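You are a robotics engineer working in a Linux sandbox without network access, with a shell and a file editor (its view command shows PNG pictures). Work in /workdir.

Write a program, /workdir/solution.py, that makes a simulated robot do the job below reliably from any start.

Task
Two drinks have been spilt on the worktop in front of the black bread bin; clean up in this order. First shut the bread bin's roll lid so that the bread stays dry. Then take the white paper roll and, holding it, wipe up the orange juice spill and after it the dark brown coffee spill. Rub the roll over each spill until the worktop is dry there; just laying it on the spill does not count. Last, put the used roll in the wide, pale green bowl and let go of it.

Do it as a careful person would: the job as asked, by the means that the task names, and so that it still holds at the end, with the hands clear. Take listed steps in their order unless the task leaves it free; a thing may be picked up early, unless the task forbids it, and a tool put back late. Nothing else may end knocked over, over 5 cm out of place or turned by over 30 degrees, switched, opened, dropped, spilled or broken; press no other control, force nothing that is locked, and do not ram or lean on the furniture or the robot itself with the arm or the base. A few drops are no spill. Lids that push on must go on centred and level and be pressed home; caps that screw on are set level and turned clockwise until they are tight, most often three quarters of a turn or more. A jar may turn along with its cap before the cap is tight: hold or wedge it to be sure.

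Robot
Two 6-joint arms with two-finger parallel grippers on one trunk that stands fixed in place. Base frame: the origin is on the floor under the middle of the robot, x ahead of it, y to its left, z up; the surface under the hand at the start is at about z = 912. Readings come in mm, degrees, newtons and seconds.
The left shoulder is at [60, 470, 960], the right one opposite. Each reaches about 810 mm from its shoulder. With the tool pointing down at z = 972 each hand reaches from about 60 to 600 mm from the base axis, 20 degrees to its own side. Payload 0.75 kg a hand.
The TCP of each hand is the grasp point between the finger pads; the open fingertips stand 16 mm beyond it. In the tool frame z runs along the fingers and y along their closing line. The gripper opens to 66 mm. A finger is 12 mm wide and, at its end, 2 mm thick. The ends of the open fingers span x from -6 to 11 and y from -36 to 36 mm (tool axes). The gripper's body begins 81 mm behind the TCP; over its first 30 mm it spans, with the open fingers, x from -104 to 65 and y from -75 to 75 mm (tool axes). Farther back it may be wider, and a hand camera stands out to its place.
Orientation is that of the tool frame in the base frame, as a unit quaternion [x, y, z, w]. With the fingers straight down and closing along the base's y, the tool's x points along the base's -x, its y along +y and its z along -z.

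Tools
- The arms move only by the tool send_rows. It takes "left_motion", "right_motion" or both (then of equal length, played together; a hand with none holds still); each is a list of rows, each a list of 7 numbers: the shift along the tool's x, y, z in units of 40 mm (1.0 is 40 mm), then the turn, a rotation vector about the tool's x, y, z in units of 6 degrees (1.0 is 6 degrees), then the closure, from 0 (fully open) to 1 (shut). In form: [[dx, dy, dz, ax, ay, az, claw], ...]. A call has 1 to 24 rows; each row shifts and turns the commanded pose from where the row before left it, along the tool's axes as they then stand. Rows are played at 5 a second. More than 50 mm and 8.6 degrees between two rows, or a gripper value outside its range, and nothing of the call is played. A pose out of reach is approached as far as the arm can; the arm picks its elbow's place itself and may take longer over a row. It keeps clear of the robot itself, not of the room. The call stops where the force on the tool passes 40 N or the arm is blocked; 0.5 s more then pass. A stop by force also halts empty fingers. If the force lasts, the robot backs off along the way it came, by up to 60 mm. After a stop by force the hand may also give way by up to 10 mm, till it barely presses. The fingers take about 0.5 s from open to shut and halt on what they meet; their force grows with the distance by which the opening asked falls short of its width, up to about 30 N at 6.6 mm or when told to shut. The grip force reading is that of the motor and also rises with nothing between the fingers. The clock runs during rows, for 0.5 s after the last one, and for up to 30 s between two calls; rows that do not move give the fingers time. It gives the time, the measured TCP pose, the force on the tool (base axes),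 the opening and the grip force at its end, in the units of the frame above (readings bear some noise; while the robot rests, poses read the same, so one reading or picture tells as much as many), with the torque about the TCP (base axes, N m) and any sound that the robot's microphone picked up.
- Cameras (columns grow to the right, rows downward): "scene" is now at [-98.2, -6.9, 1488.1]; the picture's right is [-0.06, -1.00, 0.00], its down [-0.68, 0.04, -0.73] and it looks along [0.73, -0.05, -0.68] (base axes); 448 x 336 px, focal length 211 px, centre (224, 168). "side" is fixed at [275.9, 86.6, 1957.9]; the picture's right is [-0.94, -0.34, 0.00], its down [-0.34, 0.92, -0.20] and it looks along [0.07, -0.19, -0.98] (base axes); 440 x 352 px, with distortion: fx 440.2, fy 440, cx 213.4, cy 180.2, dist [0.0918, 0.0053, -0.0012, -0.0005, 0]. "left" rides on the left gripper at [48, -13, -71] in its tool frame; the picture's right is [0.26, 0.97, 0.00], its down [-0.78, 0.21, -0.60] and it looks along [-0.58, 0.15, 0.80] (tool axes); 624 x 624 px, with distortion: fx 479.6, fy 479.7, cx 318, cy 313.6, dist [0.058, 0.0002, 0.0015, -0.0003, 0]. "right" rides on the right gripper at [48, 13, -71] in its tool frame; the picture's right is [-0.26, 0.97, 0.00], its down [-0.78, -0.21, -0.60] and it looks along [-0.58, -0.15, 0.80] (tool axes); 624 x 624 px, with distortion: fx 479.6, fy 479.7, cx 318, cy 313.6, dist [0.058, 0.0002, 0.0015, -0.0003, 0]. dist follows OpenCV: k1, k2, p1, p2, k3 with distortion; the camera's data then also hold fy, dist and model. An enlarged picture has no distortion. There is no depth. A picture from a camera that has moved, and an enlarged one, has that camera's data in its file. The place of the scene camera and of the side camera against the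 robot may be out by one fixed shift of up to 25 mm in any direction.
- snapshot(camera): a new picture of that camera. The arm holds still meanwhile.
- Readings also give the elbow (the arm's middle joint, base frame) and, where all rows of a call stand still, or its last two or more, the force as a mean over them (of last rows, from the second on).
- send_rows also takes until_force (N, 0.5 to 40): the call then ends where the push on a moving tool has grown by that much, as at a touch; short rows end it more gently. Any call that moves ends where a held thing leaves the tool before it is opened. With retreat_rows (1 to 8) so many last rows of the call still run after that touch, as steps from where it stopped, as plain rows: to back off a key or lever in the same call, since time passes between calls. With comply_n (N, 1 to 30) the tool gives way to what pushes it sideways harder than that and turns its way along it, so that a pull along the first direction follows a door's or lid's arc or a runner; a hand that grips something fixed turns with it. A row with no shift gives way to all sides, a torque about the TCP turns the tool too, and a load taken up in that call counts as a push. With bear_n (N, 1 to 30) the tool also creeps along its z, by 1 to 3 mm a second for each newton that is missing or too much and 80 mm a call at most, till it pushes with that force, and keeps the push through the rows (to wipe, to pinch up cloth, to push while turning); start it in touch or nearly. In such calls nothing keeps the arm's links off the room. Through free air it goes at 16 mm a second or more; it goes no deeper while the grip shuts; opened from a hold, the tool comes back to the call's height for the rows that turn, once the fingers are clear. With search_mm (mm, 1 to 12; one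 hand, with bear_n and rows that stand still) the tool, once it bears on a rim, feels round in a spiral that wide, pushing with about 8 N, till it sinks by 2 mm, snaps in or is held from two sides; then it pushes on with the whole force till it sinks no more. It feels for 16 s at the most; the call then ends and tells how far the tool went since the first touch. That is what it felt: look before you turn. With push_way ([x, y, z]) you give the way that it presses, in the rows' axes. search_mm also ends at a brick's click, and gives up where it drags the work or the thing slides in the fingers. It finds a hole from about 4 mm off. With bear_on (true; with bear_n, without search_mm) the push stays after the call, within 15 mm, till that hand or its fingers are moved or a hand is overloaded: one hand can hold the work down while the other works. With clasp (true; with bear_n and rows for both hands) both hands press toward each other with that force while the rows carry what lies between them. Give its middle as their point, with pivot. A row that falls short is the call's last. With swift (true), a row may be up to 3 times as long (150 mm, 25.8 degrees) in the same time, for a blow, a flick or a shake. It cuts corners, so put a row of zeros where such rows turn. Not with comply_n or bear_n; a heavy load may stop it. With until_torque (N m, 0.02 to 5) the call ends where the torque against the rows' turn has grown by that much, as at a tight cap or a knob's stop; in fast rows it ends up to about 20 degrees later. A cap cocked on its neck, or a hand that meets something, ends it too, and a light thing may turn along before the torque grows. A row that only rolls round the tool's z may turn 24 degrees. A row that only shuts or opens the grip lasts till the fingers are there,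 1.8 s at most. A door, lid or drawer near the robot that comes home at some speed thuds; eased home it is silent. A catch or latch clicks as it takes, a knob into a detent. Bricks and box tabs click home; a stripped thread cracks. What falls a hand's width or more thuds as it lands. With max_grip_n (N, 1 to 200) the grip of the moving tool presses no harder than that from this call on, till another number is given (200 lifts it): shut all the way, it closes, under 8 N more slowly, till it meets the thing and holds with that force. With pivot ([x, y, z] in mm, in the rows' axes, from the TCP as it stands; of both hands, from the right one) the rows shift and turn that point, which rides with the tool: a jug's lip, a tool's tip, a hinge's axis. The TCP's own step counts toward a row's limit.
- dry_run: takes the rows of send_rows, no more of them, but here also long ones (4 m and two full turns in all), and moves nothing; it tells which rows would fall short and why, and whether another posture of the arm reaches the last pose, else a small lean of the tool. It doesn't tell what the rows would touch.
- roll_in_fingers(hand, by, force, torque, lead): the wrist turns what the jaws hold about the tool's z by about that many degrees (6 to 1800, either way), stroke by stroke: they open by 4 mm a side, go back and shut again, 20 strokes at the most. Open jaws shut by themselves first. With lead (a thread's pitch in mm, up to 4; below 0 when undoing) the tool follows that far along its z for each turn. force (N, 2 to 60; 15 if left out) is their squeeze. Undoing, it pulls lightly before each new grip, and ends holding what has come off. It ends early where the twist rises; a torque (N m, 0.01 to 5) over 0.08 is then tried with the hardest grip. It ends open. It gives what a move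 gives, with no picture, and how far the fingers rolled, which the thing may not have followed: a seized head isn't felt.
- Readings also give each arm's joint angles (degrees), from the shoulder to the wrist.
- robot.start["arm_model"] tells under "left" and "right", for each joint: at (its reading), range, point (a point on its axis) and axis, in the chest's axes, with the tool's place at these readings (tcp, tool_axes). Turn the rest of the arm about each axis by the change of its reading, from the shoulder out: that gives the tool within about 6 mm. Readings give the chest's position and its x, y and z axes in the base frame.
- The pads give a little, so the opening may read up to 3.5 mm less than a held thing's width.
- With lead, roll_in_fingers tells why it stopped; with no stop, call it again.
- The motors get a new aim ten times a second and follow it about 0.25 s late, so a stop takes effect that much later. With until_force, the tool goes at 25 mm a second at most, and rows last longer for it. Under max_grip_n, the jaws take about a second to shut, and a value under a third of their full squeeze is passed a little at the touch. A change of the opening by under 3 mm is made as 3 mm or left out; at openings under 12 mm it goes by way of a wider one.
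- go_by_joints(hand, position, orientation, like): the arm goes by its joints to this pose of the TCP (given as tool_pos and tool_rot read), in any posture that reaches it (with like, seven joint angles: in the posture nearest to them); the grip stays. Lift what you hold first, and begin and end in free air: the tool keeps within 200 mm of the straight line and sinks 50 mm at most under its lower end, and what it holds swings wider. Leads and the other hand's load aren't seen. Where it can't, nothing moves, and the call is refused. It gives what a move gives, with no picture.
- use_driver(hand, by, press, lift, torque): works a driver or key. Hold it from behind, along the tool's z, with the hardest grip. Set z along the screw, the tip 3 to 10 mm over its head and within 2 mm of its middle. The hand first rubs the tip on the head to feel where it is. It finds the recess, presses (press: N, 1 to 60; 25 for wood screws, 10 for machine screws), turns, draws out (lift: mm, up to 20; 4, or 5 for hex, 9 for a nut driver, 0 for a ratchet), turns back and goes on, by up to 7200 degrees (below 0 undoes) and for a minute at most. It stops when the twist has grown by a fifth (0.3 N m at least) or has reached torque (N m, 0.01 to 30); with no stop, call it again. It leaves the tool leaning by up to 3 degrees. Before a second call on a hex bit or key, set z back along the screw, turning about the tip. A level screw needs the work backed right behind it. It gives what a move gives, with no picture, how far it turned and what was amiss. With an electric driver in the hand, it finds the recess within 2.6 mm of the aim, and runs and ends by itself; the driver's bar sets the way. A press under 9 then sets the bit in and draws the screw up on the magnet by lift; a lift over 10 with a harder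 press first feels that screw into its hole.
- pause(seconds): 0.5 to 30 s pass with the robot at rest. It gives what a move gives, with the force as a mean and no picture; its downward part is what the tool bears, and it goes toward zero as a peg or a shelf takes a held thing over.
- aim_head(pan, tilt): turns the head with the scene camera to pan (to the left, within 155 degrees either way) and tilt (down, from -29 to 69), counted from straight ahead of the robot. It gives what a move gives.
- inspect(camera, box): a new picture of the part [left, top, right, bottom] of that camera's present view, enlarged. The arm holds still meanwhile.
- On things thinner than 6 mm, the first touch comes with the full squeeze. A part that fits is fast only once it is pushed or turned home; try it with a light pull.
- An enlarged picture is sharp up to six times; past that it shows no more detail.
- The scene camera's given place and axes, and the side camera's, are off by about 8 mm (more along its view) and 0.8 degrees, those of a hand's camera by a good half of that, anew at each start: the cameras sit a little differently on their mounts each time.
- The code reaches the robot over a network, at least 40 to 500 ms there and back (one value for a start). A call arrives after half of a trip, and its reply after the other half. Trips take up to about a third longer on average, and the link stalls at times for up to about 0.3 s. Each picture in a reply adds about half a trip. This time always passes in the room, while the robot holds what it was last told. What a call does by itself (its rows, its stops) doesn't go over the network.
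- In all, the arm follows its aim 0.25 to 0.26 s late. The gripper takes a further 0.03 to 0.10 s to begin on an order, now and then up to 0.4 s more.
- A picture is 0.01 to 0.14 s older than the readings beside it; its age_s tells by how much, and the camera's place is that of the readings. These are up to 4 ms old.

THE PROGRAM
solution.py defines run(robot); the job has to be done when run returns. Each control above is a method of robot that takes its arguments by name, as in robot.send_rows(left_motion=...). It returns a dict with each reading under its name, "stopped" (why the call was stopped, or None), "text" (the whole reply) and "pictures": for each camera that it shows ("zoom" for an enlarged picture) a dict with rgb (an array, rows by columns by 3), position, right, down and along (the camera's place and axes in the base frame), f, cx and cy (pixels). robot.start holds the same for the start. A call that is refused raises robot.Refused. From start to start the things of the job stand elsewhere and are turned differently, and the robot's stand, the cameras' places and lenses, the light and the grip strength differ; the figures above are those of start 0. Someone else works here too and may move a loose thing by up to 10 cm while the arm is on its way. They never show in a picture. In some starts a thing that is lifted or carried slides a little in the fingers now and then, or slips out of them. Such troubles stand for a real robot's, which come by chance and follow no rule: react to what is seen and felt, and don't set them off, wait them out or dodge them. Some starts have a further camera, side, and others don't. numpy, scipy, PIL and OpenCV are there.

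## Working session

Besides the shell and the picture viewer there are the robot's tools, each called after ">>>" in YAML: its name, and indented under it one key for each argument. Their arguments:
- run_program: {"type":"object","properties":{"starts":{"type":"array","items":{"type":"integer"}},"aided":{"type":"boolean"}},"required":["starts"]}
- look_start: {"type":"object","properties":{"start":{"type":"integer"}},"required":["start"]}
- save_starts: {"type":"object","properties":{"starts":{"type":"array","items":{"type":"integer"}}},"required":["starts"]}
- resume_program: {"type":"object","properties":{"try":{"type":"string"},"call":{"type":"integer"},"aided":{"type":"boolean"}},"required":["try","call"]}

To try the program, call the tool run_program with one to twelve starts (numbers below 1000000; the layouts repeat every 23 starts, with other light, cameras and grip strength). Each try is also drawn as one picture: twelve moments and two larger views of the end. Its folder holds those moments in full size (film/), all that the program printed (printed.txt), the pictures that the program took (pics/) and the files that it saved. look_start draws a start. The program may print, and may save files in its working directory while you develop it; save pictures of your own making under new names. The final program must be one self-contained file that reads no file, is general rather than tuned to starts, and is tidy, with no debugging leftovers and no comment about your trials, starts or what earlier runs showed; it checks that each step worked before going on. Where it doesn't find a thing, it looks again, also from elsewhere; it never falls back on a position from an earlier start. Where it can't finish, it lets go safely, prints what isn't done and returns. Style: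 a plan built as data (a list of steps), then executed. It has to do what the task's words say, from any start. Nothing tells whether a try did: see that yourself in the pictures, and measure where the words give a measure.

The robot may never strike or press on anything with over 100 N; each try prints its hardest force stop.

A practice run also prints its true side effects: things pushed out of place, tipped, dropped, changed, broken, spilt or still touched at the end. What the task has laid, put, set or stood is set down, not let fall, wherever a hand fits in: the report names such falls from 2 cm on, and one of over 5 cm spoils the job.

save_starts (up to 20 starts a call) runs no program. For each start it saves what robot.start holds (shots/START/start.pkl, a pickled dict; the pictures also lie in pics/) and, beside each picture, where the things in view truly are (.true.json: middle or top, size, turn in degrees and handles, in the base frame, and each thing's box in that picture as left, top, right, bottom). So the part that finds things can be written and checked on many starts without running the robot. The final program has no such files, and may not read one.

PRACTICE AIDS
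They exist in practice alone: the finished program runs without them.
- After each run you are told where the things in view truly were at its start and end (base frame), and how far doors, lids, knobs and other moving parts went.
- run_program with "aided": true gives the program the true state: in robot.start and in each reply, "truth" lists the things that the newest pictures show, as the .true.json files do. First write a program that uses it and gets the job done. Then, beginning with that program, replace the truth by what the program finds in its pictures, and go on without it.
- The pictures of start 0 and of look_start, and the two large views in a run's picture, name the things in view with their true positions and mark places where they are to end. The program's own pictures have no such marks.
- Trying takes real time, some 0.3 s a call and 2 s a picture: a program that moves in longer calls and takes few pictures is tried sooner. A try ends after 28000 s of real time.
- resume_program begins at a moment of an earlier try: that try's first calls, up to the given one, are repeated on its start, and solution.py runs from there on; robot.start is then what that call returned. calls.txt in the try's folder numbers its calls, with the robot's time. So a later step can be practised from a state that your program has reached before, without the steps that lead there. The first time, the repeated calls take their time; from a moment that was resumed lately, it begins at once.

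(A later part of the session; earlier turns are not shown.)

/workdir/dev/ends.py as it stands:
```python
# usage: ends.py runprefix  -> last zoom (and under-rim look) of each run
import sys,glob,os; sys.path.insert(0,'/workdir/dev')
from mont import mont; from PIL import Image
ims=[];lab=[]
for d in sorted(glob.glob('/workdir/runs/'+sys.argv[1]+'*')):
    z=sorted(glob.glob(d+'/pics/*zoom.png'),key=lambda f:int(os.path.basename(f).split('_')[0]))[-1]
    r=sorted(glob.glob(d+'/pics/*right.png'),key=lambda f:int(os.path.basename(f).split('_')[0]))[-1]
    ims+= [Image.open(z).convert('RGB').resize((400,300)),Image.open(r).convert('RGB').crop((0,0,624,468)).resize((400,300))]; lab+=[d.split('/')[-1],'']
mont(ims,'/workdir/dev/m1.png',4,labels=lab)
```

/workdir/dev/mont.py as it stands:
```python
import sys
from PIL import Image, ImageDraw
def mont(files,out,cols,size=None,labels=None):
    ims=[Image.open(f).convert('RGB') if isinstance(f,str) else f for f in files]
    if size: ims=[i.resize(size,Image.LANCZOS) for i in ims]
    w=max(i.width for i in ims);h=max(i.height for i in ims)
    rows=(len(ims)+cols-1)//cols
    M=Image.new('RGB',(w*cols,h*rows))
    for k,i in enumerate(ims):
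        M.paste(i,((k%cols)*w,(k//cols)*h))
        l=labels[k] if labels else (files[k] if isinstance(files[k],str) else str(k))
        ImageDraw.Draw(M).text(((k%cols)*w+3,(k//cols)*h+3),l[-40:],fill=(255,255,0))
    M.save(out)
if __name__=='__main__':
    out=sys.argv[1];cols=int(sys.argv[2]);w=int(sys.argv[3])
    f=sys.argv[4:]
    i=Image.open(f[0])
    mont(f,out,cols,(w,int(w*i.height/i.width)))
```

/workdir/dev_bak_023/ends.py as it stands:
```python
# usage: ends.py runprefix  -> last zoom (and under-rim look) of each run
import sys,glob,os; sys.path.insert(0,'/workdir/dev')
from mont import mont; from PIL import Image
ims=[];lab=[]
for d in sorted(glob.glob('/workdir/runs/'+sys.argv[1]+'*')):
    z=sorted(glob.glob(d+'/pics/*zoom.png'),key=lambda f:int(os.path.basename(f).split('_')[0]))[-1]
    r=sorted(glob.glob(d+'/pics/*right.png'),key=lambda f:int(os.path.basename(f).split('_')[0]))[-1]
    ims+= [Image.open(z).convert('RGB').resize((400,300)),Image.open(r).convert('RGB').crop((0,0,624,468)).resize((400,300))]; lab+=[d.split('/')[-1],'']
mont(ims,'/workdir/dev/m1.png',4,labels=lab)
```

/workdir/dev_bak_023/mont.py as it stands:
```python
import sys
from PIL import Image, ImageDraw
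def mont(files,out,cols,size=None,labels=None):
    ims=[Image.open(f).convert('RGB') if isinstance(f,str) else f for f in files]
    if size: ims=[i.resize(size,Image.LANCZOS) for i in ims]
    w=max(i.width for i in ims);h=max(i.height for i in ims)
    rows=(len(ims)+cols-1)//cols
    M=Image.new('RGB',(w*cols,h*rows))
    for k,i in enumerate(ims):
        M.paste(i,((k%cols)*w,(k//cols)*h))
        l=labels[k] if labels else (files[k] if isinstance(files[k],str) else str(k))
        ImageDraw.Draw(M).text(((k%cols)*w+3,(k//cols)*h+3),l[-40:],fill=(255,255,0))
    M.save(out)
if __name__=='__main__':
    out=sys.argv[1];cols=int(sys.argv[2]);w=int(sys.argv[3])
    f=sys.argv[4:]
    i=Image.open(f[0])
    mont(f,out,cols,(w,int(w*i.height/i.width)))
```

>>> run_program:
  starts: [101,103,104,105,106,108,109,110,111,112,113,114]

```text
start 101: the program ran to its end; ended at 350 s after 155 calls; force stops 0; side effects: none; picture: runs/028_start101/film.png
truly, at the start (base frame, mm): bread bin roll middle [822.0, -175.0, 1076.0], turned to 48.0 degrees (shut 0.0, open 68.0); toilet roll middle [419.0, 32.0, 962.0], turned 92.0 degrees; pasta bowl4 top [390.0, -173.0, 919.0], turned 97.0 degrees; checked tea towel middle [418.0, 390.0, 982.0], its own corners [[427.0, 264.0, 931.0], [443.0, 476.0, 920.0], [399.0, 515.0, 969.0], [411.0, 284.0, 941.0]], 25% lying open; pasta bowl middle [390.0, -173.0, 935.0], turned 97.0 degrees; food tub middle [535.0, 463.0, 978.0], turned 0.0 degrees; food tub middle [535.0, 465.0, 961.0], turned 0.0 degrees; glass middle [588.0, 303.0, 978.0], turned 0.0 degrees; washing machine power button middle [299.0, -289.0, 776.0], slid to -0.0 (shut 0.0, open 2.0); dish rack middle [627.0, 395.0, 976.0], turned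 0.0 degrees; washing machine start button middle [299.0, -344.0, 776.0], slid to -0.0 (shut 0.0, open 2.0); washing machine program dial middle [291.0, -66.0, 776.0], turned to -0.0 degrees (shut 0.0, open 315.0); mixing bowl middle [700.0, 467.0, 983.0], turned 0.0 degrees
truly, at the end (base frame, mm): bread bin roll middle [726.0, -169.0, 1037.0], turned to -0.0 degrees (shut 0.0, open 68.0); toilet roll middle [375.0, -159.0, 969.0], turned 39.0 degrees; pasta bowl4 top [379.0, -160.0, 919.0], turned 96.0 degrees; checked tea towel middle [418.0, 390.0, 982.0], its own corners [[427.0, 264.0, 931.0], [443.0, 476.0, 920.0], [399.0, 515.0, 969.0], [411.0, 284.0, 941.0]], 25% lying open; food tub middle [535.0, 463.0, 978.0], turned 0.0 degrees; food tub middle [535.0, 465.0, 961.0], turned 0.0 degrees; glass middle [588.0, 303.0, 978.0], turned 0.0 degrees; oven function knob middle [318.0, -550.0, 788.0], turned to 0.0 degrees (shut 0.0, open 270.0); pasta bowl middle [379.0, -160.0, 935.0], turned 96.0 degrees; dish rack middle [627.0, 395.0, 976.0], turned 0.0 degrees; mixing bowl middle [700.0, 467.0, 983.0], turned 0.0 degrees
truly, parts that move: bread bin roll turns from 0 (shut) to 68 (open) degrees: 48 at the start, -0 to 48 on the way, -0 at the end; washing machine power button slides from 0 (shut) to 2 (open) mm: -0 at the start, -0 to -0 on the way, -0 at the end; washing machine start button slides from 0 (shut) to 2 (open) mm: -0 at the start, -0 to -0 on the way, -0 at the end; washing machine program dial turns from 0 (shut) to 315 (open) degrees: -0 at the start, -0 to -0 on the way, -0 at the end; oven function knob turns from 0 (shut) to 270 (open) degrees: 0 at the start, 0 to 0 on the way, 0 at the end; oven temperature knob turns from 0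 (shut) to 260 (open) degrees: 0 at the start, 0 to 0 on the way, 0 at the end; left wall socket switch turns from -7 (shut) to 7 (open) degrees: 7 at the start, 7 to 7 on the way, 7 at the end; right wall socket switch turns from -7 (shut) to 7 (open) degrees: 7 at the start, 7 to 7 on the way, 7 at the end
Done.

start 103: the program ran to its end; ended at 441 s after 194 calls; force stops 1, the hardest at 40 N; side effects: none; picture: runs/028_start103/film.png
truly, at the start (base frame, mm): bread bin roll middle [822.0, -175.0, 1076.0], turned to 48.0 degrees (shut 0.0, open 68.0); toilet roll middle [404.0, 39.0, 962.0], turned -9.0 degrees; pasta bowl4 top [390.0, -170.0, 919.0], turned 0.0 degrees; checked tea towel middle [418.0, 390.0, 982.0], its own corners [[427.0, 264.0, 931.0], [443.0, 476.0, 920.0], [399.0, 515.0, 969.0], [411.0, 284.0, 941.0]], 25% lying open; pasta bowl middle [390.0, -170.0, 935.0], turned 0.0 degrees; food tub middle [535.0, 463.0, 978.0], turned 0.0 degrees; food tub middle [535.0, 465.0, 961.0], turned 0.0 degrees; glass middle [588.0, 303.0, 978.0], turned 0.0 degrees; washing machine power button middle [299.0, -289.0, 776.0], slid to -0.0 (shut 0.0, open 2.0); dish rack middle [627.0, 395.0, 976.0], turned 0.0 degrees; washing machine start button middle [299.0, -344.0, 776.0], slid to -0.0 (shut 0.0, open 2.0); washing machine program dial middle [291.0, -66.0, 776.0], turned to -0.0 degrees (shut 0.0, open 315.0); mixing bowl middle [700.0, 467.0, 983.0], turned 0.0 degrees
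truly, at the end (base frame, mm): bread bin roll middle [728.0, -170.0, 1037.0], turned to -0.0 degrees (shut 0.0, open 68.0); toilet roll middle [376.0, -153.0, 969.0], turned -25.0 degrees; pasta bowl4 top [380.0, -156.0, 919.0], turned 1.0 degrees; checked tea towel middle [418.0, 390.0, 982.0], its own corners [[427.0, 264.0, 931.0], [443.0, 476.0, 920.0], [399.0, 515.0, 969.0], [411.0, 284.0, 941.0]], 25% lying open; food tub middle [535.0, 463.0, 978.0], turned 0.0 degrees; food tub middle [535.0, 465.0, 961.0], turned 0.0 degrees; glass middle [588.0, 303.0, 978.0], turned 0.0 degrees; oven function knob middle [318.0, -550.0, 788.0], turned to 0.0 degrees (shut 0.0, open 270.0); pasta bowl middle [380.0, -156.0, 935.0], turned 1.0 degrees; dish rack middle [627.0, 395.0, 976.0], turned 0.0 degrees; mixing bowl middle [700.0, 467.0, 983.0], turned 0.0 degrees
truly, parts that move: bread bin roll turns from 0 (shut) to 68 (open) degrees: 48 at the start, -0 to 48 on the way, -0 at the end; washing machine power button slides from 0 (shut) to 2 (open) mm: -0 at the start, -0 to -0 on the way, -0 at the end; washing machine start button slides from 0 (shut) to 2 (open) mm: -0 at the start, -0 to -0 on the way, -0 at the end; washing machine program dial turns from 0 (shut) to 315 (open) degrees: -0 at the start, -0 to -0 on the way, -0 at the end; oven function knob turns from 0 (shut) to 270 (open) degrees: 0 at the start, 0 to 0 on the way, 0 at the end; oven temperature knob turns from 0 (shut) to 260 (open) degrees: 0 at the start, 0 to 0 on the way, 0 at the end; left wall socket switch turns from -7 (shut) to 7 (open) degrees: 7 at the start, 7 to 7 on the way, 7 at the end; right wall socket switch turns from -7 (shut) to 7 (open) degrees: 7 at the start,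 7 to 7 on the way, 7 at the end
take the paper roll: the roll's core is not clear
wipe up the coffee: stopped: stopped in row 13 (right hand): the force on the tool passed its limit at 40 N (the readings are from after the stop); the commanded pose is now the measured one
Done.

start 104: the program ran to its end; ended at 507 s after 214 calls; force stops 1, the hardest at 40 N; side effects: none; picture: runs/028_start104/film.png
truly, at the start (base frame, mm): bread bin roll middle [772.0, -175.0, 1076.0], turned to 48.0 degrees (shut 0.0, open 68.0); toilet roll middle [375.0, 40.0, 962.0], turned -73.0 degrees; pasta bowl4 top [340.0, -170.0, 919.0], turned 0.0 degrees; checked tea towel middle [368.0, 390.0, 982.0], its own corners [[377.0, 264.0, 931.0], [393.0, 476.0, 920.0], [349.0, 515.0, 969.0], [361.0, 284.0, 941.0]], 25% lying open; pasta bowl middle [340.0, -170.0, 935.0], turned 0.0 degrees; food tub middle [485.0, 463.0, 978.0], turned 0.0 degrees; food tub middle [485.0, 465.0, 961.0], turned 0.0 degrees; glass middle [538.0, 303.0, 978.0], turned 0.0 degrees; dish rack middle [577.0, 395.0, 976.0], turned 0.0 degrees; mixing bowl middle [650.0, 467.0, 983.0], turned 0.0 degrees; washing machine power button middle [249.0, -289.0, 776.0], slid to -0.0 (shut 0.0, open 2.0); dish brush middle [677.0, 645.0, 1030.0], turned 1.0 degrees; washing machine start button middle [249.0, -344.0, 776.0], slid to -0.0 (shut 0.0, open 2.0); bowl middle [650.0, 322.0, 964.0], turned 0.0 degrees; washing machine program dial middle [241.0, -66.0, 776.0], turned to -0.0 degrees (shut 0.0, open 315.0)
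truly, at the end (base frame, mm): bread bin roll middle [678.0, -169.0, 1037.0], turned to -0.0 degrees (shut 0.0, open 68.0); toilet roll middle [335.0, -152.0, 971.0], turned -98.0 degrees; pasta bowl4 top [332.0, -159.0, 919.0], turned 0.0 degrees; checked tea towel middle [368.0, 390.0, 982.0], its own corners [[377.0, 264.0, 931.0], [393.0, 476.0, 920.0], [349.0, 515.0, 969.0], [361.0, 284.0, 941.0]], 25% lying open; food tub middle [485.0, 463.0, 978.0], turned 0.0 degrees; food tub middle [485.0, 465.0, 961.0], turned 0.0 degrees; glass middle [538.0, 303.0, 978.0], turned 0.0 degrees; dish rack middle [577.0, 395.0, 976.0], turned 0.0 degrees; pasta bowl middle [332.0, -159.0, 935.0], turned 0.0 degrees; mixing bowl middle [650.0, 467.0, 983.0], turned 0.0 degrees; oven function knob middle [268.0, -550.0, 788.0], turned to 0.0 degrees (shut 0.0, open 270.0); large frying pan middle [592.0, -530.0, 954.0], turned 154.0 degrees; bowl middle [650.0, 322.0, 964.0], turned 0.0 degrees
truly, parts that move: bread bin roll turns from 0 (shut) to 68 (open) degrees: 48 at the start, -0 to 48 on the way, -0 at the end; washing machine power button slides from 0 (shut) to 2 (open) mm: -0 at the start, -0 to -0 on the way, -0 at the end; washing machine start button slides from 0 (shut) to 2 (open) mm: -0 at the start, -0 to -0 on the way, -0 at the end; washing machine program dial turns from 0 (shut) to 315 (open) degrees: -0 at the start, -0 to -0 on the way, -0 at the end; oven function knob turns from 0 (shut) to 270 (open) degrees: 0 at the start, 0 to 0 on the way, 0 at the end; oven temperature knob turns from 0 (shut) to 260 (open) degrees: 0 at the start, 0 to 0 on the way, 0 at the end; left wall socket switch turns from -7 (shut) to 7 (open) degrees: 7 at the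 start, 7 to 7 on the way, 7 at the end; right wall socket switch turns from -7 (shut) to 7 (open) degrees: 7 at the start, 7 to 7 on the way, 7 at the end
wipe up the coffee: the roll had turned in the fingers
wipe up the coffee: stopped: stopped in row 14 (right hand): the force on the tool passed its limit at 40 N (the readings are from after the stop); the commanded pose is now the measured one
Done.

start 105: the program ran to its end; ended at 597 s after 194 calls; force stops 0; side effects: none; picture: runs/028_start105/film.png
truly, at the start (base frame, mm): bread bin roll middle [822.0, -175.0, 1076.0], turned to 48.0 degrees (shut 0.0, open 68.0); toilet roll middle [415.0, 44.0, 962.0], turned -92.0 degrees; pasta bowl4 top [390.0, -170.0, 919.0], turned 0.0 degrees; checked tea towel middle [418.0, 390.0, 982.0], its own corners [[427.0, 264.0, 931.0], [443.0, 476.0, 920.0], [399.0, 515.0, 969.0], [411.0, 284.0, 941.0]], 25% lying open; pasta bowl middle [390.0, -170.0, 935.0], turned 0.0 degrees; food tub middle [535.0, 463.0, 978.0], turned 0.0 degrees; food tub middle [535.0, 465.0, 961.0], turned 0.0 degrees; glass middle [588.0, 303.0, 978.0], turned 0.0 degrees; washing machine power button middle [299.0, -289.0, 776.0], slid to -0.0 (shut 0.0, open 2.0); dish rack middle [627.0, 395.0, 976.0], turned 0.0 degrees; washing machine start button middle [299.0, -344.0, 776.0], slid to -0.0 (shut 0.0, open 2.0); washing machine program dial middle [291.0, -66.0, 776.0], turned to -0.0 degrees (shut 0.0, open 315.0); mixing bowl middle [700.0, 467.0, 983.0], turned 0.0 degrees
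truly, at the end (base frame, mm): bread bin roll middle [729.0, -170.0, 1037.0], turned to -0.0 degrees (shut 0.0, open 68.0); toilet roll middle [381.0, -156.0, 969.0], turned -114.0 degrees; pasta bowl4 top [383.0, -160.0, 919.0], turned 0.0 degrees; checked tea towel middle [418.0, 390.0, 982.0], its own corners [[427.0, 264.0, 931.0], [443.0, 476.0, 920.0], [399.0, 515.0, 969.0], [411.0, 284.0, 941.0]], 25% lying open; food tub middle [535.0, 463.0, 978.0], turned 0.0 degrees; food tub middle [535.0, 465.0, 961.0], turned 0.0 degrees; glass middle [588.0, 303.0, 978.0], turned 0.0 degrees; oven function knob middle [318.0, -550.0, 788.0], turned to 0.0 degrees (shut 0.0, open 270.0); pasta bowl middle [383.0, -160.0, 935.0], turned 0.0 degrees; dish rack middle [627.0, 395.0, 976.0], turned 0.0 degrees; mixing bowl middle [700.0, 467.0, 983.0], turned 0.0 degrees
truly, parts that move: bread bin roll turns from 0 (shut) to 68 (open) degrees: 48 at the start, -0 to 48 on the way, -0 at the end; washing machine power button slides from 0 (shut) to 2 (open) mm: -0 at the start, -0 to -0 on the way, -0 at the end; washing machine start button slides from 0 (shut) to 2 (open) mm: -0 at the start, -0 to -0 on the way, -0 at the end; washing machine program dial turns from 0 (shut) to 315 (open) degrees: -0 at the start, -0 to -0 on the way, -0 at the end; oven function knob turns from 0 (shut) to 270 (open) degrees: 0 at the start, 0 to 0 on the way, 0 at the end; oven temperature knob turns from 0 (shut) to 260 (open) degrees: 0 at the start, 0 to 0 on the way, 0 at the end; left wall socket switch turns from -7 (shut) to 7 (open) degrees: 7 at the start, 7 to 7 on the way, 7 at the end; right wall socket switch turns from -7 (shut) to 7 (open) degrees: 7 at the start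, 7 to 7 on the way, 7 at the end
Done.

start 106: the program ran to its end; ended at 487 s after 182 calls; force stops 1, the hardest at 40 N; side effects: none; picture: runs/028_start106/film.png
truly, at the start (base frame, mm): bread bin roll middle [822.0, -175.0, 1076.0], turned to 48.0 degrees (shut 0.0, open 68.0); toilet roll middle [382.0, 80.0, 962.0], turned -7.0 degrees; pasta bowl4 top [390.0, -170.0, 919.0], turned 0.0 degrees; checked tea towel middle [418.0, 390.0, 982.0], its own corners [[427.0, 264.0, 931.0], [443.0, 476.0, 920.0], [399.0, 515.0, 969.0], [411.0, 284.0, 941.0]], 25% lying open; pasta bowl middle [390.0, -170.0, 935.0], turned 0.0 degrees; food tub middle [535.0, 463.0, 978.0], turned 0.0 degrees; food tub middle [535.0, 465.0, 961.0], turned 0.0 degrees; glass middle [588.0, 303.0, 978.0], turned 0.0 degrees; washing machine power button middle [299.0, -289.0, 776.0], slid to -0.0 (shut 0.0, open 2.0); dish rack middle [627.0, 395.0, 976.0], turned 0.0 degrees; washing machine start button middle [299.0, -344.0, 776.0], slid to -0.0 (shut 0.0, open 2.0); washing machine program dial middle [291.0, -66.0, 776.0], turned to -0.0 degrees (shut 0.0, open 315.0); mixing bowl middle [700.0, 467.0, 983.0], turned 0.0 degrees
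truly, at the end (base frame, mm): bread bin roll middle [728.0, -170.0, 1037.0], turned to -0.0 degrees (shut 0.0, open 68.0); toilet roll middle [376.0, -149.0, 969.0], turned -42.0 degrees; pasta bowl4 top [378.0, -153.0, 919.0], turned 2.0 degrees; checked tea towel middle [418.0, 390.0, 982.0], its own corners [[427.0, 264.0, 931.0], [443.0, 476.0, 920.0], [399.0, 515.0, 969.0], [411.0, 284.0, 941.0]], 25% lying open; food tub middle [535.0, 463.0, 978.0], turned 0.0 degrees; food tub middle [535.0, 465.0, 961.0], turned 0.0 degrees; glass middle [588.0, 303.0, 978.0], turned 0.0 degrees; oven function knob middle [318.0, -550.0, 788.0], turned to 0.0 degrees (shut 0.0, open 270.0); pasta bowl middle [378.0, -153.0, 935.0], turned 2.0 degrees; dish rack middle [627.0, 395.0, 976.0], turned 0.0 degrees; mixing bowl middle [700.0, 467.0, 983.0], turned 0.0 degrees
truly, parts that move: bread bin roll turns from 0 (shut) to 68 (open) degrees: 48 at the start, -0 to 48 on the way, -0 at the end; washing machine power button slides from 0 (shut) to 2 (open) mm: -0 at the start, -0 to -0 on the way, -0 at the end; washing machine start button slides from 0 (shut) to 2 (open) mm: -0 at the start, -0 to -0 on the way, -0 at the end; washing machine program dial turns from 0 (shut) to 315 (open) degrees: -0 at the start, -0 to -0 on the way, -0 at the end; oven function knob turns from 0 (shut) to 270 (open) degrees: 0 at the start, 0 to 0 on the way, 0 at the end; oven temperature knob turns from 0 (shut) to 260 (open) degrees: 0 at the start, 0 to 0 on the way, 0 at the end; left wall socket switch turns from -7 (shut) to 7 (open) degrees: 7 at the start, 7 to 7 on the way, 7 at the end; right wall socket switch turns from -7 (shut) to 7 (open) degrees: 7 at the start,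 7 to 7 on the way, 7 at the end
wipe up the coffee: stopped: stopped in row 7 (right hand): the force on the tool passed its limit at 40 N (the readings are from after the stop); the commanded pose is now the measured one
Done.

start 108: the program ran to its end; ended at 797 s after 317 calls; force stops 1, the hardest at 40 N; side effects: none; picture: runs/028_start108/film.png
truly, at the start (base frame, mm): bread bin roll middle [822.0, -175.0, 1076.0], turned to 48.0 degrees (shut 0.0, open 68.0); toilet roll middle [506.0, 14.0, 962.0], turned 111.0 degrees; pasta bowl4 top [396.0, -179.0, 919.0], turned -94.0 degrees; checked tea towel middle [418.0, 390.0, 982.0], its own corners [[427.0, 264.0, 931.0], [443.0, 476.0, 920.0], [399.0, 515.0, 969.0], [411.0, 284.0, 941.0]], 25% lying open; pasta bowl middle [396.0, -179.0, 935.0], turned -94.0 degrees; food tub middle [535.0, 463.0, 978.0], turned 0.0 degrees; food tub middle [535.0, 465.0, 961.0], turned 0.0 degrees; glass middle [588.0, 303.0, 978.0], turned 0.0 degrees; washing machine power button middle [299.0, -289.0, 776.0], slid to -0.0 (shut 0.0, open 2.0); dish rack middle [627.0, 395.0, 976.0], turned 0.0 degrees; washing machine program dial middle [291.0, -66.0, 776.0], turned to -0.0 degrees (shut 0.0, open 315.0); washing machine start button middle [299.0, -344.0, 776.0], slid to -0.0 (shut 0.0, open 2.0); mixing bowl middle [700.0, 467.0, 983.0], turned 0.0 degrees
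truly, at the end (base frame, mm): bread bin roll middle [767.0, -175.0, 1063.0], turned to 18.8 degrees (shut 0.0, open 68.0); toilet roll middle [379.0, -160.0, 969.0], turned 100.0 degrees; pasta bowl4 top [383.0, -163.0, 919.0], turned -94.0 degrees; checked tea towel middle [418.0, 390.0, 982.0], its own corners [[427.0, 264.0, 931.0], [443.0, 476.0, 920.0], [399.0, 515.0, 969.0], [411.0, 284.0, 941.0]], 25% lying open; food tub middle [535.0, 463.0, 978.0], turned 0.0 degrees; food tub middle [535.0, 465.0, 961.0], turned 0.0 degrees; glass middle [588.0, 303.0, 978.0], turned 0.0 degrees; oven function knob middle [318.0, -550.0, 788.0], turned to 0.0 degrees (shut 0.0, open 270.0); pasta bowl middle [383.0, -163.0, 935.0], turned -94.0 degrees; dish rack middle [627.0, 395.0, 976.0], turned 0.0 degrees; mixing bowl middle [700.0, 467.0, 983.0], turned 0.0 degrees
truly, parts that move: bread bin roll turns from 0 (shut) to 68 (open) degrees: 48 at the start, -0 to 48 on the way, 18.8 at the end; washing machine power button slides from 0 (shut) to 2 (open) mm: -0 at the start, -0 to -0 on the way, -0 at the end; washing machine program dial turns from 0 (shut) to 315 (open) degrees: -0 at the start, -0 to -0 on the way, -0 at the end; washing machine start button slides from 0 (shut) to 2 (open) mm: -0 at the start, -0 to -0 on the way, -0 at the end; oven function knob turns from 0 (shut) to 270 (open) degrees: 0 at the start, 0 to 0 on the way, 0 at the end; oven temperature knob turns from 0 (shut) to 260 (open) degrees: 0 at the start, 0 to 0 on the way, 0 at the end; left wall socket switch turns from -7 (shut) to 7 (open) degrees: 7 at the start, 7 to 7 on the way, 7 at the end; right wall socket switch turns from -7 (shut) to 7 (open) degrees: 7 at the start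, 7 to 7 on the way, 7 at the end
wipe up the coffee: the roll had turned in the fingers
wipe up the coffee: the roll had turned in the fingers
wipe up the coffee: the roll had turned in the fingers
make sure that the bin is still shut: stopped: stopped in row 6 (right hand): the force on the tool passed its limit at 40 N (the readings are from after the stop); the commanded pose is now the measured one
make sure that the bin is still shut: the cameras disagree about the handle
Not done: make sure that the bin is still shut

start 109: the program ran to its end; ended at 606 s after 214 calls; force stops 1, the hardest at 40 N; side effects: none; picture: runs/028_start109/film.png
truly, at the start (base frame, mm): bread bin roll middle [822.0, -175.0, 1076.0], turned to 48.0 degrees (shut 0.0, open 68.0); toilet roll middle [474.0, 48.0, 962.0], turned 3.0 degrees; pasta bowl4 top [390.0, -170.0, 919.0], turned 0.0 degrees; checked tea towel middle [418.0, 390.0, 982.0], its own corners [[427.0, 264.0, 931.0], [443.0, 476.0, 920.0], [399.0, 515.0, 969.0], [411.0, 284.0, 941.0]], 25% lying open; pasta bowl middle [390.0, -170.0, 935.0], turned 0.0 degrees; food tub middle [535.0, 463.0, 978.0], turned 0.0 degrees; food tub middle [535.0, 465.0, 961.0], turned 0.0 degrees; glass middle [588.0, 303.0, 978.0], turned 0.0 degrees; washing machine power button middle [299.0, -289.0, 776.0], slid to -0.0 (shut 0.0, open 2.0); dish rack middle [627.0, 395.0, 976.0], turned 0.0 degrees; washing machine start button middle [299.0, -344.0, 776.0], slid to -0.0 (shut 0.0, open 2.0); washing machine program dial middle [291.0, -66.0, 776.0], turned to -0.0 degrees (shut 0.0, open 315.0); mixing bowl middle [700.0, 467.0, 983.0], turned 0.0 degrees
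truly, at the end (base frame, mm): bread bin roll middle [730.0, -170.0, 1037.0], turned to -0.0 degrees (shut 0.0, open 68.0); toilet roll middle [380.0, -148.0, 972.0], turned -29.0 degrees; pasta bowl4 top [380.0, -159.0, 919.0], turned -2.0 degrees; checked tea towel middle [418.0, 390.0, 982.0], its own corners [[427.0, 264.0, 931.0], [443.0, 476.0, 920.0], [399.0, 515.0, 969.0], [411.0, 284.0, 941.0]], 25% lying open; food tub middle [535.0, 463.0, 978.0], turned 0.0 degrees; food tub middle [535.0, 465.0, 961.0], turned 0.0 degrees; glass middle [588.0, 303.0, 978.0], turned 0.0 degrees; oven function knob middle [318.0, -550.0, 788.0], turned to 0.0 degrees (shut 0.0, open 270.0); pasta bowl middle [380.0, -159.0, 935.0], turned -2.0 degrees; dish rack middle [627.0, 395.0, 976.0], turned 0.0 degrees; mixing bowl middle [700.0, 467.0, 983.0], turned 0.0 degrees
truly, parts that move: bread bin roll turns from 0 (shut) to 68 (open) degrees: 48 at the start, -0 to 48.9 on the way, -0 at the end; washing machine power button slides from 0 (shut) to 2 (open) mm: -0 at the start, -0 to -0 on the way, -0 at the end; washing machine start button slides from 0 (shut) to 2 (open) mm: -0 at the start, -0 to -0 on the way, -0 at the end; washing machine program dial turns from 0 (shut) to 315 (open) degrees: -0 at the start, -0 to -0 on the way, -0 at the end; oven function knob turns from 0 (shut) to 270 (open) degrees: 0 at the start, 0 to 0 on the way, 0 at the end; oven temperature knob turns from 0 (shut) to 260 (open) degrees: 0 at the start, 0 to 0 on the way, 0 at the end; left wall socket switch turns from -7 (shut) to 7 (open) degrees: 7 at the start, 7 to 7 on the way, 7 at the end; right wall socket switch turns from -7 (shut) to 7 (open) degrees: 7 at the start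, 7 to 7 on the way, 7 at the end
wipe up the coffee: stopped: stopped in row 8 (right hand): the force on the tool passed its limit at 40 N (the readings are from after the stop); the commanded pose is now the measured one
Not done: wipe up the last 408 mm2 of the coffee

start 110: the program ran to its end; ended at 574 s after 204 calls; force stops 0; side effects: none; picture: runs/028_start110/film.png
truly, at the start (base frame, mm): bread bin roll middle [772.0, -175.0, 1076.0], turned to 48.0 degrees (shut 0.0, open 68.0); toilet roll middle [394.0, 36.0, 962.0], turned 13.0 degrees; pasta bowl4 top [356.0, -175.0, 919.0], turned 9.0 degrees; checked tea towel middle [368.0, 390.0, 982.0], its own corners [[377.0, 264.0, 931.0], [393.0, 476.0, 920.0], [349.0, 515.0, 969.0], [361.0, 284.0, 941.0]], 25% lying open; food tub middle [485.0, 463.0, 978.0], turned 0.0 degrees; food tub middle [485.0, 465.0, 961.0], turned 0.0 degrees; pasta bowl middle [356.0, -175.0, 935.0], turned 9.0 degrees; glass middle [538.0, 303.0, 978.0], turned 0.0 degrees; dish rack middle [577.0, 395.0, 976.0], turned 0.0 degrees; mixing bowl middle [650.0, 467.0, 983.0], turned 0.0 degrees; dish brush middle [677.0, 645.0, 1030.0], turned 1.0 degrees; bowl middle [650.0, 322.0, 964.0], turned 0.0 degrees; washing machine power button middle [249.0, -289.0, 776.0], slid to -0.0 (shut 0.0, open 2.0)
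truly, at the end (base frame, mm): bread bin roll middle [677.0, -171.0, 1037.0], turned to -0.0 degrees (shut 0.0, open 68.0); toilet roll middle [326.0, -156.0, 969.0], turned 7.0 degrees; pasta bowl4 top [331.0, -156.0, 919.0], turned 8.0 degrees; checked tea towel middle [368.0, 390.0, 982.0], its own corners [[377.0, 264.0, 931.0], [393.0, 476.0, 920.0], [349.0, 515.0, 969.0], [361.0, 284.0, 941.0]], 25% lying open; food tub middle [485.0, 463.0, 978.0], turned 0.0 degrees; food tub middle [485.0, 465.0, 961.0], turned 0.0 degrees; glass middle [538.0, 303.0, 978.0], turned 0.0 degrees; dish rack middle [577.0, 395.0, 976.0], turned 0.0 degrees; mixing bowl middle [650.0, 467.0, 983.0], turned 0.0 degrees; pasta bowl middle [331.0, -156.0, 935.0], turned 8.0 degrees; oven function knob middle [268.0, -550.0, 788.0], turned to 0.0 degrees (shut 0.0, open 270.0); large frying pan middle [592.0, -530.0, 954.0], turned 154.0 degrees; dish brush middle [677.0, 645.0, 1030.0], turned 1.0 degrees; bowl middle [650.0, 322.0, 964.0], turned 0.0 degrees
truly, parts that move: bread bin roll turns from 0 (shut) to 68 (open) degrees: 48 at the start, -0 to 48 on the way, -0 at the end; washing machine power button slides from 0 (shut) to 2 (open) mm: -0 at the start, -0 to -0 on the way, -0 at the end; oven function knob turns from 0 (shut) to 270 (open) degrees: 0 at the start, 0 to 0 on the way, 0 at the end; washing machine start button slides from 0 (shut) to 2 (open) mm: -0 at the start, -0 to -0 on the way, -0 at the end; oven temperature knob turns from 0 (shut) to 260 (open) degrees: 0 at the start, 0 to 0 on the way, 0 at the end; left wall socket switch turns from -7 (shut) to 7 (open) degrees: 7 at the start, 7 to 7 on the way, 7 at the end; right wall socket switch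 turns from -7 (shut) to 7 (open) degrees: 7 at the start, 7 to 7 on the way, 7 at the end; washing machine program dial turns from 0 (shut) to 315 (open) degrees: -0 at the start, -0 to -0 on the way, -0 at the end
Done.

start 111: the program ran to its end; ended at 830 s after 275 calls; force stops 1, the hardest at 40 N; side effects: none; picture: runs/028_start111/film.png
truly, at the start (base frame, mm): bread bin roll middle [822.0, -175.0, 1076.0], turned to 48.0 degrees (shut 0.0, open 68.0); toilet roll middle [504.0, 30.0, 962.0], turned -169.0 degrees; pasta bowl4 top [390.0, -170.0, 919.0], turned 0.0 degrees; checked tea towel middle [418.0, 390.0, 982.0], its own corners [[427.0, 264.0, 931.0], [443.0, 476.0, 920.0], [399.0, 515.0, 969.0], [411.0, 284.0, 941.0]], 25% lying open; pasta bowl middle [390.0, -170.0, 935.0], turned 0.0 degrees; food tub middle [535.0, 463.0, 978.0], turned 0.0 degrees; food tub middle [535.0, 465.0, 961.0], turned 0.0 degrees; glass middle [588.0, 303.0, 978.0], turned 0.0 degrees; dish rack middle [627.0, 395.0, 976.0], turned 0.0 degrees; washing machine power button middle [299.0, -289.0, 776.0], slid to -0.0 (shut 0.0, open 2.0); washing machine program dial middle [291.0, -66.0, 776.0], turned to -0.0 degrees (shut 0.0, open 315.0); washing machine start button middle [299.0, -344.0, 776.0], slid to -0.0 (shut 0.0, open 2.0); mixing bowl middle [700.0, 467.0, 983.0], turned 0.0 degrees
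truly, at the end (base frame, mm): bread bin roll middle [727.0, -171.0, 1037.0], turned to -0.0 degrees (shut 0.0, open 68.0); toilet roll middle [366.0, -142.0, 969.0], turned -178.0 degrees; pasta bowl4 top [370.0, -144.0, 919.0], turned 1.0 degrees; checked tea towel middle [418.0, 390.0, 982.0], its own corners [[427.0, 264.0, 931.0], [443.0, 476.0, 920.0], [399.0, 515.0, 969.0], [411.0, 284.0, 941.0]], 25% lying open; food tub middle [535.0, 463.0, 978.0], turned 0.0 degrees; food tub middle [535.0, 465.0, 961.0], turned 0.0 degrees; glass middle [588.0, 303.0, 978.0], turned 0.0 degrees; oven function knob middle [318.0, -550.0, 788.0], turned to 0.0 degrees (shut 0.0, open 270.0); pasta bowl middle [370.0, -144.0, 935.0], turned 1.0 degrees; dish rack middle [627.0, 395.0, 976.0], turned 0.0 degrees; mixing bowl middle [700.0, 467.0, 983.0], turned 0.0 degrees
truly, parts that move: bread bin roll turns from 0 (shut) to 68 (open) degrees: 48 at the start, -0 to 48.7 on the way, -0 at the end; washing machine power button slides from 0 (shut) to 2 (open) mm: -0 at the start, -0 to -0 on the way, -0 at the end; washing machine program dial turns from 0 (shut) to 315 (open) degrees: -0 at the start, -0 to -0 on the way, -0 at the end; washing machine start button slides from 0 (shut) to 2 (open) mm: -0 at the start, -0 to -0 on the way, -0 at the end; oven function knob turns from 0 (shut) to 270 (open) degrees: 0 at the start, 0 to 0 on the way, 0 at the end; oven temperature knob turns from 0 (shut) to 260 (open) degrees: 0 at the start, 0 to 0 on the way, 0 at the end; left wall socket switch turns from -7 (shut) to 7 (open) degrees: 7 at the start, 7 to 7 on the way, 7 at the end; right wall socket switch turns from -7 (shut) to 7 (open) degrees: 7 at the start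, 7 to 7 on the way, 7 at the end
shut the bread bin: stopped: stopped in row 12 (right hand): the force on the tool passed its limit at 40 N (the readings are from after the stop); the commanded pose is now the measured one
Done.

start 112: the program ran to its end; ended at 347 s after 142 calls; force stops 0; side effects: none; picture: runs/028_start112/film.png
truly, at the start (base frame, mm): bread bin roll middle [772.0, -175.0, 1076.0], turned to 48.0 degrees (shut 0.0, open 68.0); toilet roll middle [455.0, 27.0, 962.0], turned 175.0 degrees; pasta bowl4 top [340.0, -170.0, 919.0], turned 0.0 degrees; checked tea towel middle [368.0, 390.0, 982.0], its own corners [[377.0, 264.0, 931.0], [393.0, 476.0, 920.0], [349.0, 515.0, 969.0], [361.0, 284.0, 941.0]], 25% lying open; pasta bowl middle [340.0, -170.0, 935.0], turned 0.0 degrees; food tub middle [485.0, 463.0, 978.0], turned 0.0 degrees; food tub middle [485.0, 465.0, 961.0], turned 0.0 degrees; glass middle [538.0, 303.0, 978.0], turned 0.0 degrees; dish rack middle [577.0, 395.0, 976.0], turned 0.0 degrees; mixing bowl middle [650.0, 467.0, 983.0], turned 0.0 degrees; dish brush middle [677.0, 645.0, 1030.0], turned 1.0 degrees; bowl middle [650.0, 322.0, 964.0], turned 0.0 degrees; washing machine program dial middle [241.0, -66.0, 776.0], turned to -0.0 degrees (shut 0.0, open 315.0)
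truly, at the end (base frame, mm): bread bin roll middle [670.0, -175.0, 1037.0], turned to -0.0 degrees (shut 0.0, open 68.0); toilet roll middle [325.0, -149.0, 969.0], turned 157.0 degrees; pasta bowl4 top [327.0, -153.0, 919.0], turned 1.0 degrees; checked tea towel middle [368.0, 390.0, 982.0], its own corners [[377.0, 264.0, 931.0], [393.0, 476.0, 920.0], [349.0, 515.0, 969.0], [361.0, 284.0, 941.0]], 25% lying open; food tub middle [485.0, 463.0, 978.0], turned 0.0 degrees; food tub middle [485.0, 465.0, 961.0], turned 0.0 degrees; glass middle [538.0, 303.0, 978.0], turned 0.0 degrees; dish rack middle [577.0, 395.0, 976.0], turned 0.0 degrees; mixing bowl middle [650.0, 467.0, 983.0], turned 0.0 degrees; oven function knob middle [268.0, -550.0, 788.0], turned to 0.0 degrees (shut 0.0, open 270.0); pasta bowl middle [327.0, -153.0, 935.0], turned 1.0 degrees; large frying pan middle [592.0, -530.0, 954.0], turned 154.0 degrees; bowl middle [650.0, 322.0, 964.0], turned 0.0 degrees
truly, parts that move: bread bin roll turns from 0 (shut) to 68 (open) degrees: 48 at the start, -0 to 48.9 on the way, -0 at the end; washing machine program dial turns from 0 (shut) to 315 (open) degrees: -0 at the start, -0 to -0 on the way, -0 at the end; oven function knob turns from 0 (shut) to 270 (open) degrees: 0 at the start, 0 to 0 on the way, 0 at the end; washing machine start button slides from 0 (shut) to 2 (open) mm: -0 at the start, -0 to -0 on the way, -0 at the end; oven temperature knob turns from 0 (shut) to 260 (open) degrees: 0 at the start, 0 to 0 on the way, 0 at the end; washing machine power button slides from 0 (shut) to 2 (open) mm: -0 at the start, -0 to -0 on the way, -0 at the end; left wall socket switch turns from -7 (shut) to 7 (open) degrees: 7 at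 the start, 7 to 7 on the way, 7 at the end; washing machine soap drawer slides from 0 (shut) to 200 (open) mm: 0 at the start, 0 to 0 on the way, 0 at the end
Done.

start 113: the program ran to its end; ended at 422 s after 165 calls; force stops 0; side effects: none; picture: runs/028_start113/film.png
truly, at the start (base frame, mm): bread bin roll middle [822.0, -175.0, 1076.0], turned to 48.0 degrees (shut 0.0, open 68.0); toilet roll middle [389.0, 54.0, 962.0], turned 167.0 degrees; pasta bowl4 top [390.0, -170.0, 919.0], turned 0.0 degrees; checked tea towel middle [418.0, 390.0, 982.0], its own corners [[427.0, 264.0, 931.0], [443.0, 476.0, 920.0], [399.0, 515.0, 969.0], [411.0, 284.0, 941.0]], 25% lying open; pasta bowl middle [390.0, -170.0, 935.0], turned 0.0 degrees; food tub middle [535.0, 463.0, 978.0], turned 0.0 degrees; food tub middle [535.0, 465.0, 961.0], turned 0.0 degrees; glass middle [588.0, 303.0, 978.0], turned 0.0 degrees; washing machine power button middle [299.0, -289.0, 776.0], slid to -0.0 (shut 0.0, open 2.0); dish rack middle [627.0, 395.0, 976.0], turned 0.0 degrees; washing machine program dial middle [291.0, -66.0, 776.0], turned to -0.0 degrees (shut 0.0, open 315.0); washing machine start button middle [299.0, -344.0, 776.0], slid to -0.0 (shut 0.0, open 2.0); mixing bowl middle [700.0, 467.0, 983.0], turned 0.0 degrees
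truly, at the end (base frame, mm): bread bin roll middle [726.0, -168.0, 1037.0], turned to -0.0 degrees (shut 0.0, open 68.0); toilet roll middle [380.0, -160.0, 969.0], turned 128.0 degrees; pasta bowl4 top [381.0, -156.0, 919.0], turned 1.0 degrees; checked tea towel middle [418.0, 390.0, 982.0], its own corners [[427.0, 264.0, 931.0], [443.0, 476.0, 920.0], [399.0, 515.0, 969.0], [411.0, 284.0, 941.0]], 25% lying open; food tub middle [535.0, 463.0, 978.0], turned 0.0 degrees; food tub middle [535.0, 465.0, 961.0], turned 0.0 degrees; glass middle [588.0, 303.0, 978.0], turned 0.0 degrees; oven function knob middle [318.0, -550.0, 788.0], turned to 0.0 degrees (shut 0.0, open 270.0); pasta bowl middle [381.0, -156.0, 935.0], turned 1.0 degrees; dish rack middle [627.0, 395.0, 976.0], turned 0.0 degrees; mixing bowl middle [700.0, 467.0, 983.0], turned 0.0 degrees
truly, parts that move: bread bin roll turns from 0 (shut) to 68 (open) degrees: 48 at the start, -0 to 48.9 on the way, -0 at the end; washing machine power button slides from 0 (shut) to 2 (open) mm: -0 at the start, -0 to -0 on the way, -0 at the end; washing machine program dial turns from 0 (shut) to 315 (open) degrees: -0 at the start, -0 to -0 on the way, -0 at the end; washing machine start button slides from 0 (shut) to 2 (open) mm: -0 at the start, -0 to -0 on the way, -0 at the end; oven function knob turns from 0 (shut) to 270 (open) degrees: 0 at the start, 0 to 0 on the way, 0 at the end; oven temperature knob turns from 0 (shut) to 260 (open) degrees: 0 at the start, 0 to 0 on the way, 0 at the end; right wall socket switch turns from -7 (shut) to 7 (open) degrees: 7 at the start, 7 to 7 on the way, 7 at the end; left wall socket switch turns from -7 (shut) to 7 (open) degrees: 7 at the start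, 7 to 7 on the way, 7 at the end
take the paper roll: the roll's core is not where it was
Done.

start 114: the program ran to its end; ended at 645 s after 243 calls; force stops 0; side effects: none; picture: runs/028_start114/film.png
truly, at the start (base frame, mm): bread bin roll middle [772.0, -175.0, 1076.0], turned to 48.0 degrees (shut 0.0, open 68.0); toilet roll middle [384.0, 41.0, 962.0], turned -29.0 degrees; pasta bowl4 top [348.0, -163.0, 919.0], turned 93.0 degrees; checked tea towel middle [368.0, 390.0, 982.0], its own corners [[377.0, 264.0, 931.0], [393.0, 476.0, 920.0], [349.0, 515.0, 969.0], [361.0, 284.0, 941.0]], 25% lying open; food tub middle [485.0, 463.0, 978.0], turned 0.0 degrees; pasta bowl middle [348.0, -163.0, 935.0], turned 93.0 degrees; food tub middle [485.0, 465.0, 961.0], turned 0.0 degrees; glass middle [538.0, 303.0, 978.0], turned 0.0 degrees; dish rack middle [577.0, 395.0, 976.0], turned 0.0 degrees; mixing bowl middle [650.0, 467.0, 983.0], turned 0.0 degrees; dish brush middle [677.0, 645.0, 1030.0], turned 1.0 degrees; bowl middle [650.0, 322.0, 964.0], turned 0.0 degrees
truly, at the end (base frame, mm): bread bin roll middle [679.0, -170.0, 1037.0], turned to -0.0 degrees (shut 0.0, open 68.0); toilet roll middle [332.0, -144.0, 969.0], turned -38.0 degrees; pasta bowl4 top [335.0, -148.0, 919.0], turned 92.0 degrees; checked tea towel middle [368.0, 390.0, 982.0], its own corners [[377.0, 264.0, 931.0], [393.0, 476.0, 920.0], [349.0, 515.0, 969.0], [361.0, 284.0, 941.0]], 25% lying open; food tub middle [485.0, 463.0, 978.0], turned 0.0 degrees; food tub middle [485.0, 465.0, 961.0], turned 0.0 degrees; glass middle [538.0, 303.0, 978.0], turned 0.0 degrees; dish rack middle [577.0, 395.0, 976.0], turned 0.0 degrees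; mixing bowl middle [650.0, 467.0, 983.0], turned 0.0 degrees; oven function knob middle [268.0, -550.0, 788.0], turned to 0.0 degrees (shut 0.0, open 270.0); pasta bowl middle [335.0, -148.0, 935.0], turned 92.0 degrees; large frying pan middle [592.0, -530.0, 954.0], turned 154.0 degrees; bowl middle [650.0, 322.0, 964.0], turned 0.0 degrees
truly, parts that move: bread bin roll turns from 0 (shut) to 68 (open) degrees: 48 at the start, -0 to 48.9 on the way, -0 at the end; oven function knob turns from 0 (shut) to 270 (open) degrees: 0 at the start, 0 to 0 on the way, 0 at the end; washing machine start button slides from 0 (shut) to 2 (open) mm: -0 at the start, -0 to -0 on the way, -0 at the end; oven temperature knob turns from 0 (shut) to 260 (open) degrees: 0 at the start, 0 to 0 on the way, 0 at the end; washing machine power button slides from 0 (shut) to 2 (open) mm: -0 at the start, -0 to -0 on the way, -0 at the end; left wall socket switch turns from -7 (shut) to 7 (open) degrees: 7 at the start, 7 to 7 on the way, 7 at the end; right wall socket switch turns from -7 (shut) to 7 (open) degrees: 7 at the start, 7 to 7 on the way, 7 at the end; washing machine program dial turns from 0 (shut) to 315 (open) degrees: -0 at the start, -0 to -0 on the way, -0 at the end
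take the paper roll: the roll's core is not clear
Done.
```

```bash
cd /workdir; ls runs | tail -13 | tr '\n' ' '; echo; python3 dev/sm.py 028; python3 dev/ends.py 028
```

```text
027_start31 028_start101 028_start103 028_start104 028_start105 028_start106 028_start108 028_start109 028_start110 028_start111 028_start112 028_start113 028_start114 
028_start101 [13]shut_lid [28]grasp r36 c c c gap29.6 t0 [44]carry 14788/0 R 360/0 360/0 e 360/0 R c12600/0 c12600/0 c13000/0 R c208/0 e B c0/0 [118]put_in_bowl [138]let_go [149]shut_lid !!150 Done.!! maxtilt 0
028_start103 [13]shut_lid [27]grasp r36 c c c c c c c c !!62 take the paper roll: the roll's core is not clear!! [68]grasp r36 c c c gap29.9 t0 [81]carry 14768/0 R 408/0 408/0 e 408/0 R c12036/0 c12036/0 c12612/0 R c260/0 e B c64/0 e B !!158 wipe up the coffee: stopped: stopped in row 13 !! c64/0 e [161]put_in_bowl [177]let_go [188]shut_lid !!189 Done.!! maxtilt 0
028_start104 [13]shut_lid [27]grasp r36 c c c c gap28.9 t0 [46]carry 14564/0 R 224/0 224/0 e 224/0 R c12572/0 c12572/0 c12840/0 R [112]let_go !!120 wipe up the coffee: the roll had turned in the fingers!! [126]grasp r32 c c c gap29.6 t0 c320/0 e B c252/0 e B c164/0 e B c64/0 e B !!176 wipe up the coffee: stopped: stopped in row 14 !! c64/0 e [179]put_in_bowl [197]let_go [208]shut_lid !!209 Done.!! maxtilt 0
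028_start105 [13]shut_lid [29]grasp r36 c c c gap29.7 t0 [45]carry 14972/0 R 188/0 188/0 e 188/0 R c11780/0 c11780/0 c11976/0 R c204/0 e B c92/0 e B c112/0 e B c80/0 e B c72/0 e B c0/0 [158]put_in_bowl [178]let_go [188]shut_lid !!189 Done.!! maxtilt 0
028_start106 [13]shut_lid [27]grasp r36 c c c gap29.8 t0 [37]carry 14984/0 R 616/0 616/0 e 616/0 R c11892/0 c11892/0 c12384/0 R c456/0 e B c188/0 e B c212/0 e B c132/0 e B c64/0 e B !!147 wipe up the coffee: stopped: stopped in row 7 !! c64/0 e [150]put_in_bowl [166]let_go [176]shut_lid !!177 Done.!! maxtilt 0
028_start108 [13]shut_lid [28]grasp r36 c c c gap27.9 t0 [45]carry 14720/0 R 716/0 716/0 e 716/0 R c11968/0 c11968/0 c12420/0 R [110]let_go !!118 wipe up the coffee: the roll had turned in the fingers!! [124]grasp r36 c c c c gap29.7 t0 c296/0 e B [150]let_go !!157 wipe up the coffee: the roll had turned in the fingers!! [163]grasp r36 c c c gap28.2 t0 c148/0 e B c192/0 e B c120/0 e B c88/0 e B c84/0 e B [237]let_go !!243 wipe up the coffee: the roll had turned in the fingers!! [249]grasp r36 c c c gap28.9 t0 c52/0 e [263]put_in_bowl [281]let_go [291]shut_lid !!297 make sure that the bin is still shut: stopped: stopped in row 6 !! [303]shut_lid !!306 make sure that the bin is still shut: the cameras disagree about the handle!! !!312 Not done: make sure that the bin is still shut!! maxtilt 0
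028_start109 [13]shut_lid [28]grasp r36 c c c gap29.5 t0 [41]carry 14932/0 R 336/0 336/0 e 336/0 R c12468/0 c12468/0 c12872/0 R c348/0 e B c212/0 e B c400/0 e R B c400/0 e R B c424/0 e B !!177 wipe up the coffee: stopped: stopped in row 8 !! c408/0 e [180]put_in_bowl [198]let_go [208]shut_lid !!209 Not done: wipe up the last 408 mm2 of the coffee!! maxtilt 0
028_start110 [13]shut_lid [27]grasp r30 c c c gap30.0 t0 [42]carry 14436/0 R 980/0 980/0 e 980/0 R c10628/0 c10628/0 c11480/0 R c448/0 e c456/0 R B c156/0 e B c108/0 e B c148/0 e B c0/0 [160]put_in_bowl [178]let_go [188]shut_lid !!199 Done.!! maxtilt 0
028_start111 [13]shut_lid !!17 shut the bread bin: stopped: stopped in row 12 !! [23]shut_lid [40]grasp r36 c c c gap29.4 t0 [53]carry 18512/0 R 1672/0 1672/0 e 2084/0 R 504/0 504/0 e R 504/0 504/0 e R c12196/0 c12196/0 c4976/0 R c364/0 e R B c264/0 e R B c208/0 e R B c156/0 e R c156/0 e R c156/0 e R c156/0 e R c156/0 e R c156/0 e R c156/0 [237]put_in_bowl [257]let_go [269]shut_lid !!270 Done.!! maxtilt 0
028_start112 [13]shut_lid [27]grasp r34 c c c gap29.2 t0 [43]carry 15240/0 R 516/0 516/0 e 516/0 R c12512/0 c12512/0 c13144/0 R c44/0 e [107]put_in_bowl [125]let_go [136]shut_lid !!137 Done.!! maxtilt 0
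028_start113 [13]shut_lid [28]grasp r36 c !!33 take the paper roll: the roll's core is not where it was!! [41]grasp r36 c c c gap29.2 t0 [51]carry 15412/0 R 384/0 384/0 e 384/0 R c11908/0 c11908/0 c12232/0 R c108/0 e B c0/0 [130]put_in_bowl [148]let_go [159]shut_lid !!160 Done.!! maxtilt 0
028_start114 [13]shut_lid [27]grasp r34 c c c c c c c c !!59 take the paper roll: the roll's core is not clear!! [65]grasp r34 c c c gap31.0 t0 [81]carry 14872/0 R 536/0 536/0 e 536/0 R c11188/0 c11188/0 c11916/0 R c440/0 e B c296/0 e B c252/0 e B c232/0 e B c200/0 e B c120/0 e B c76/0 e [210]put_in_bowl [226]let_go [237]shut_lid !!238 Done.!! maxtilt 0
```

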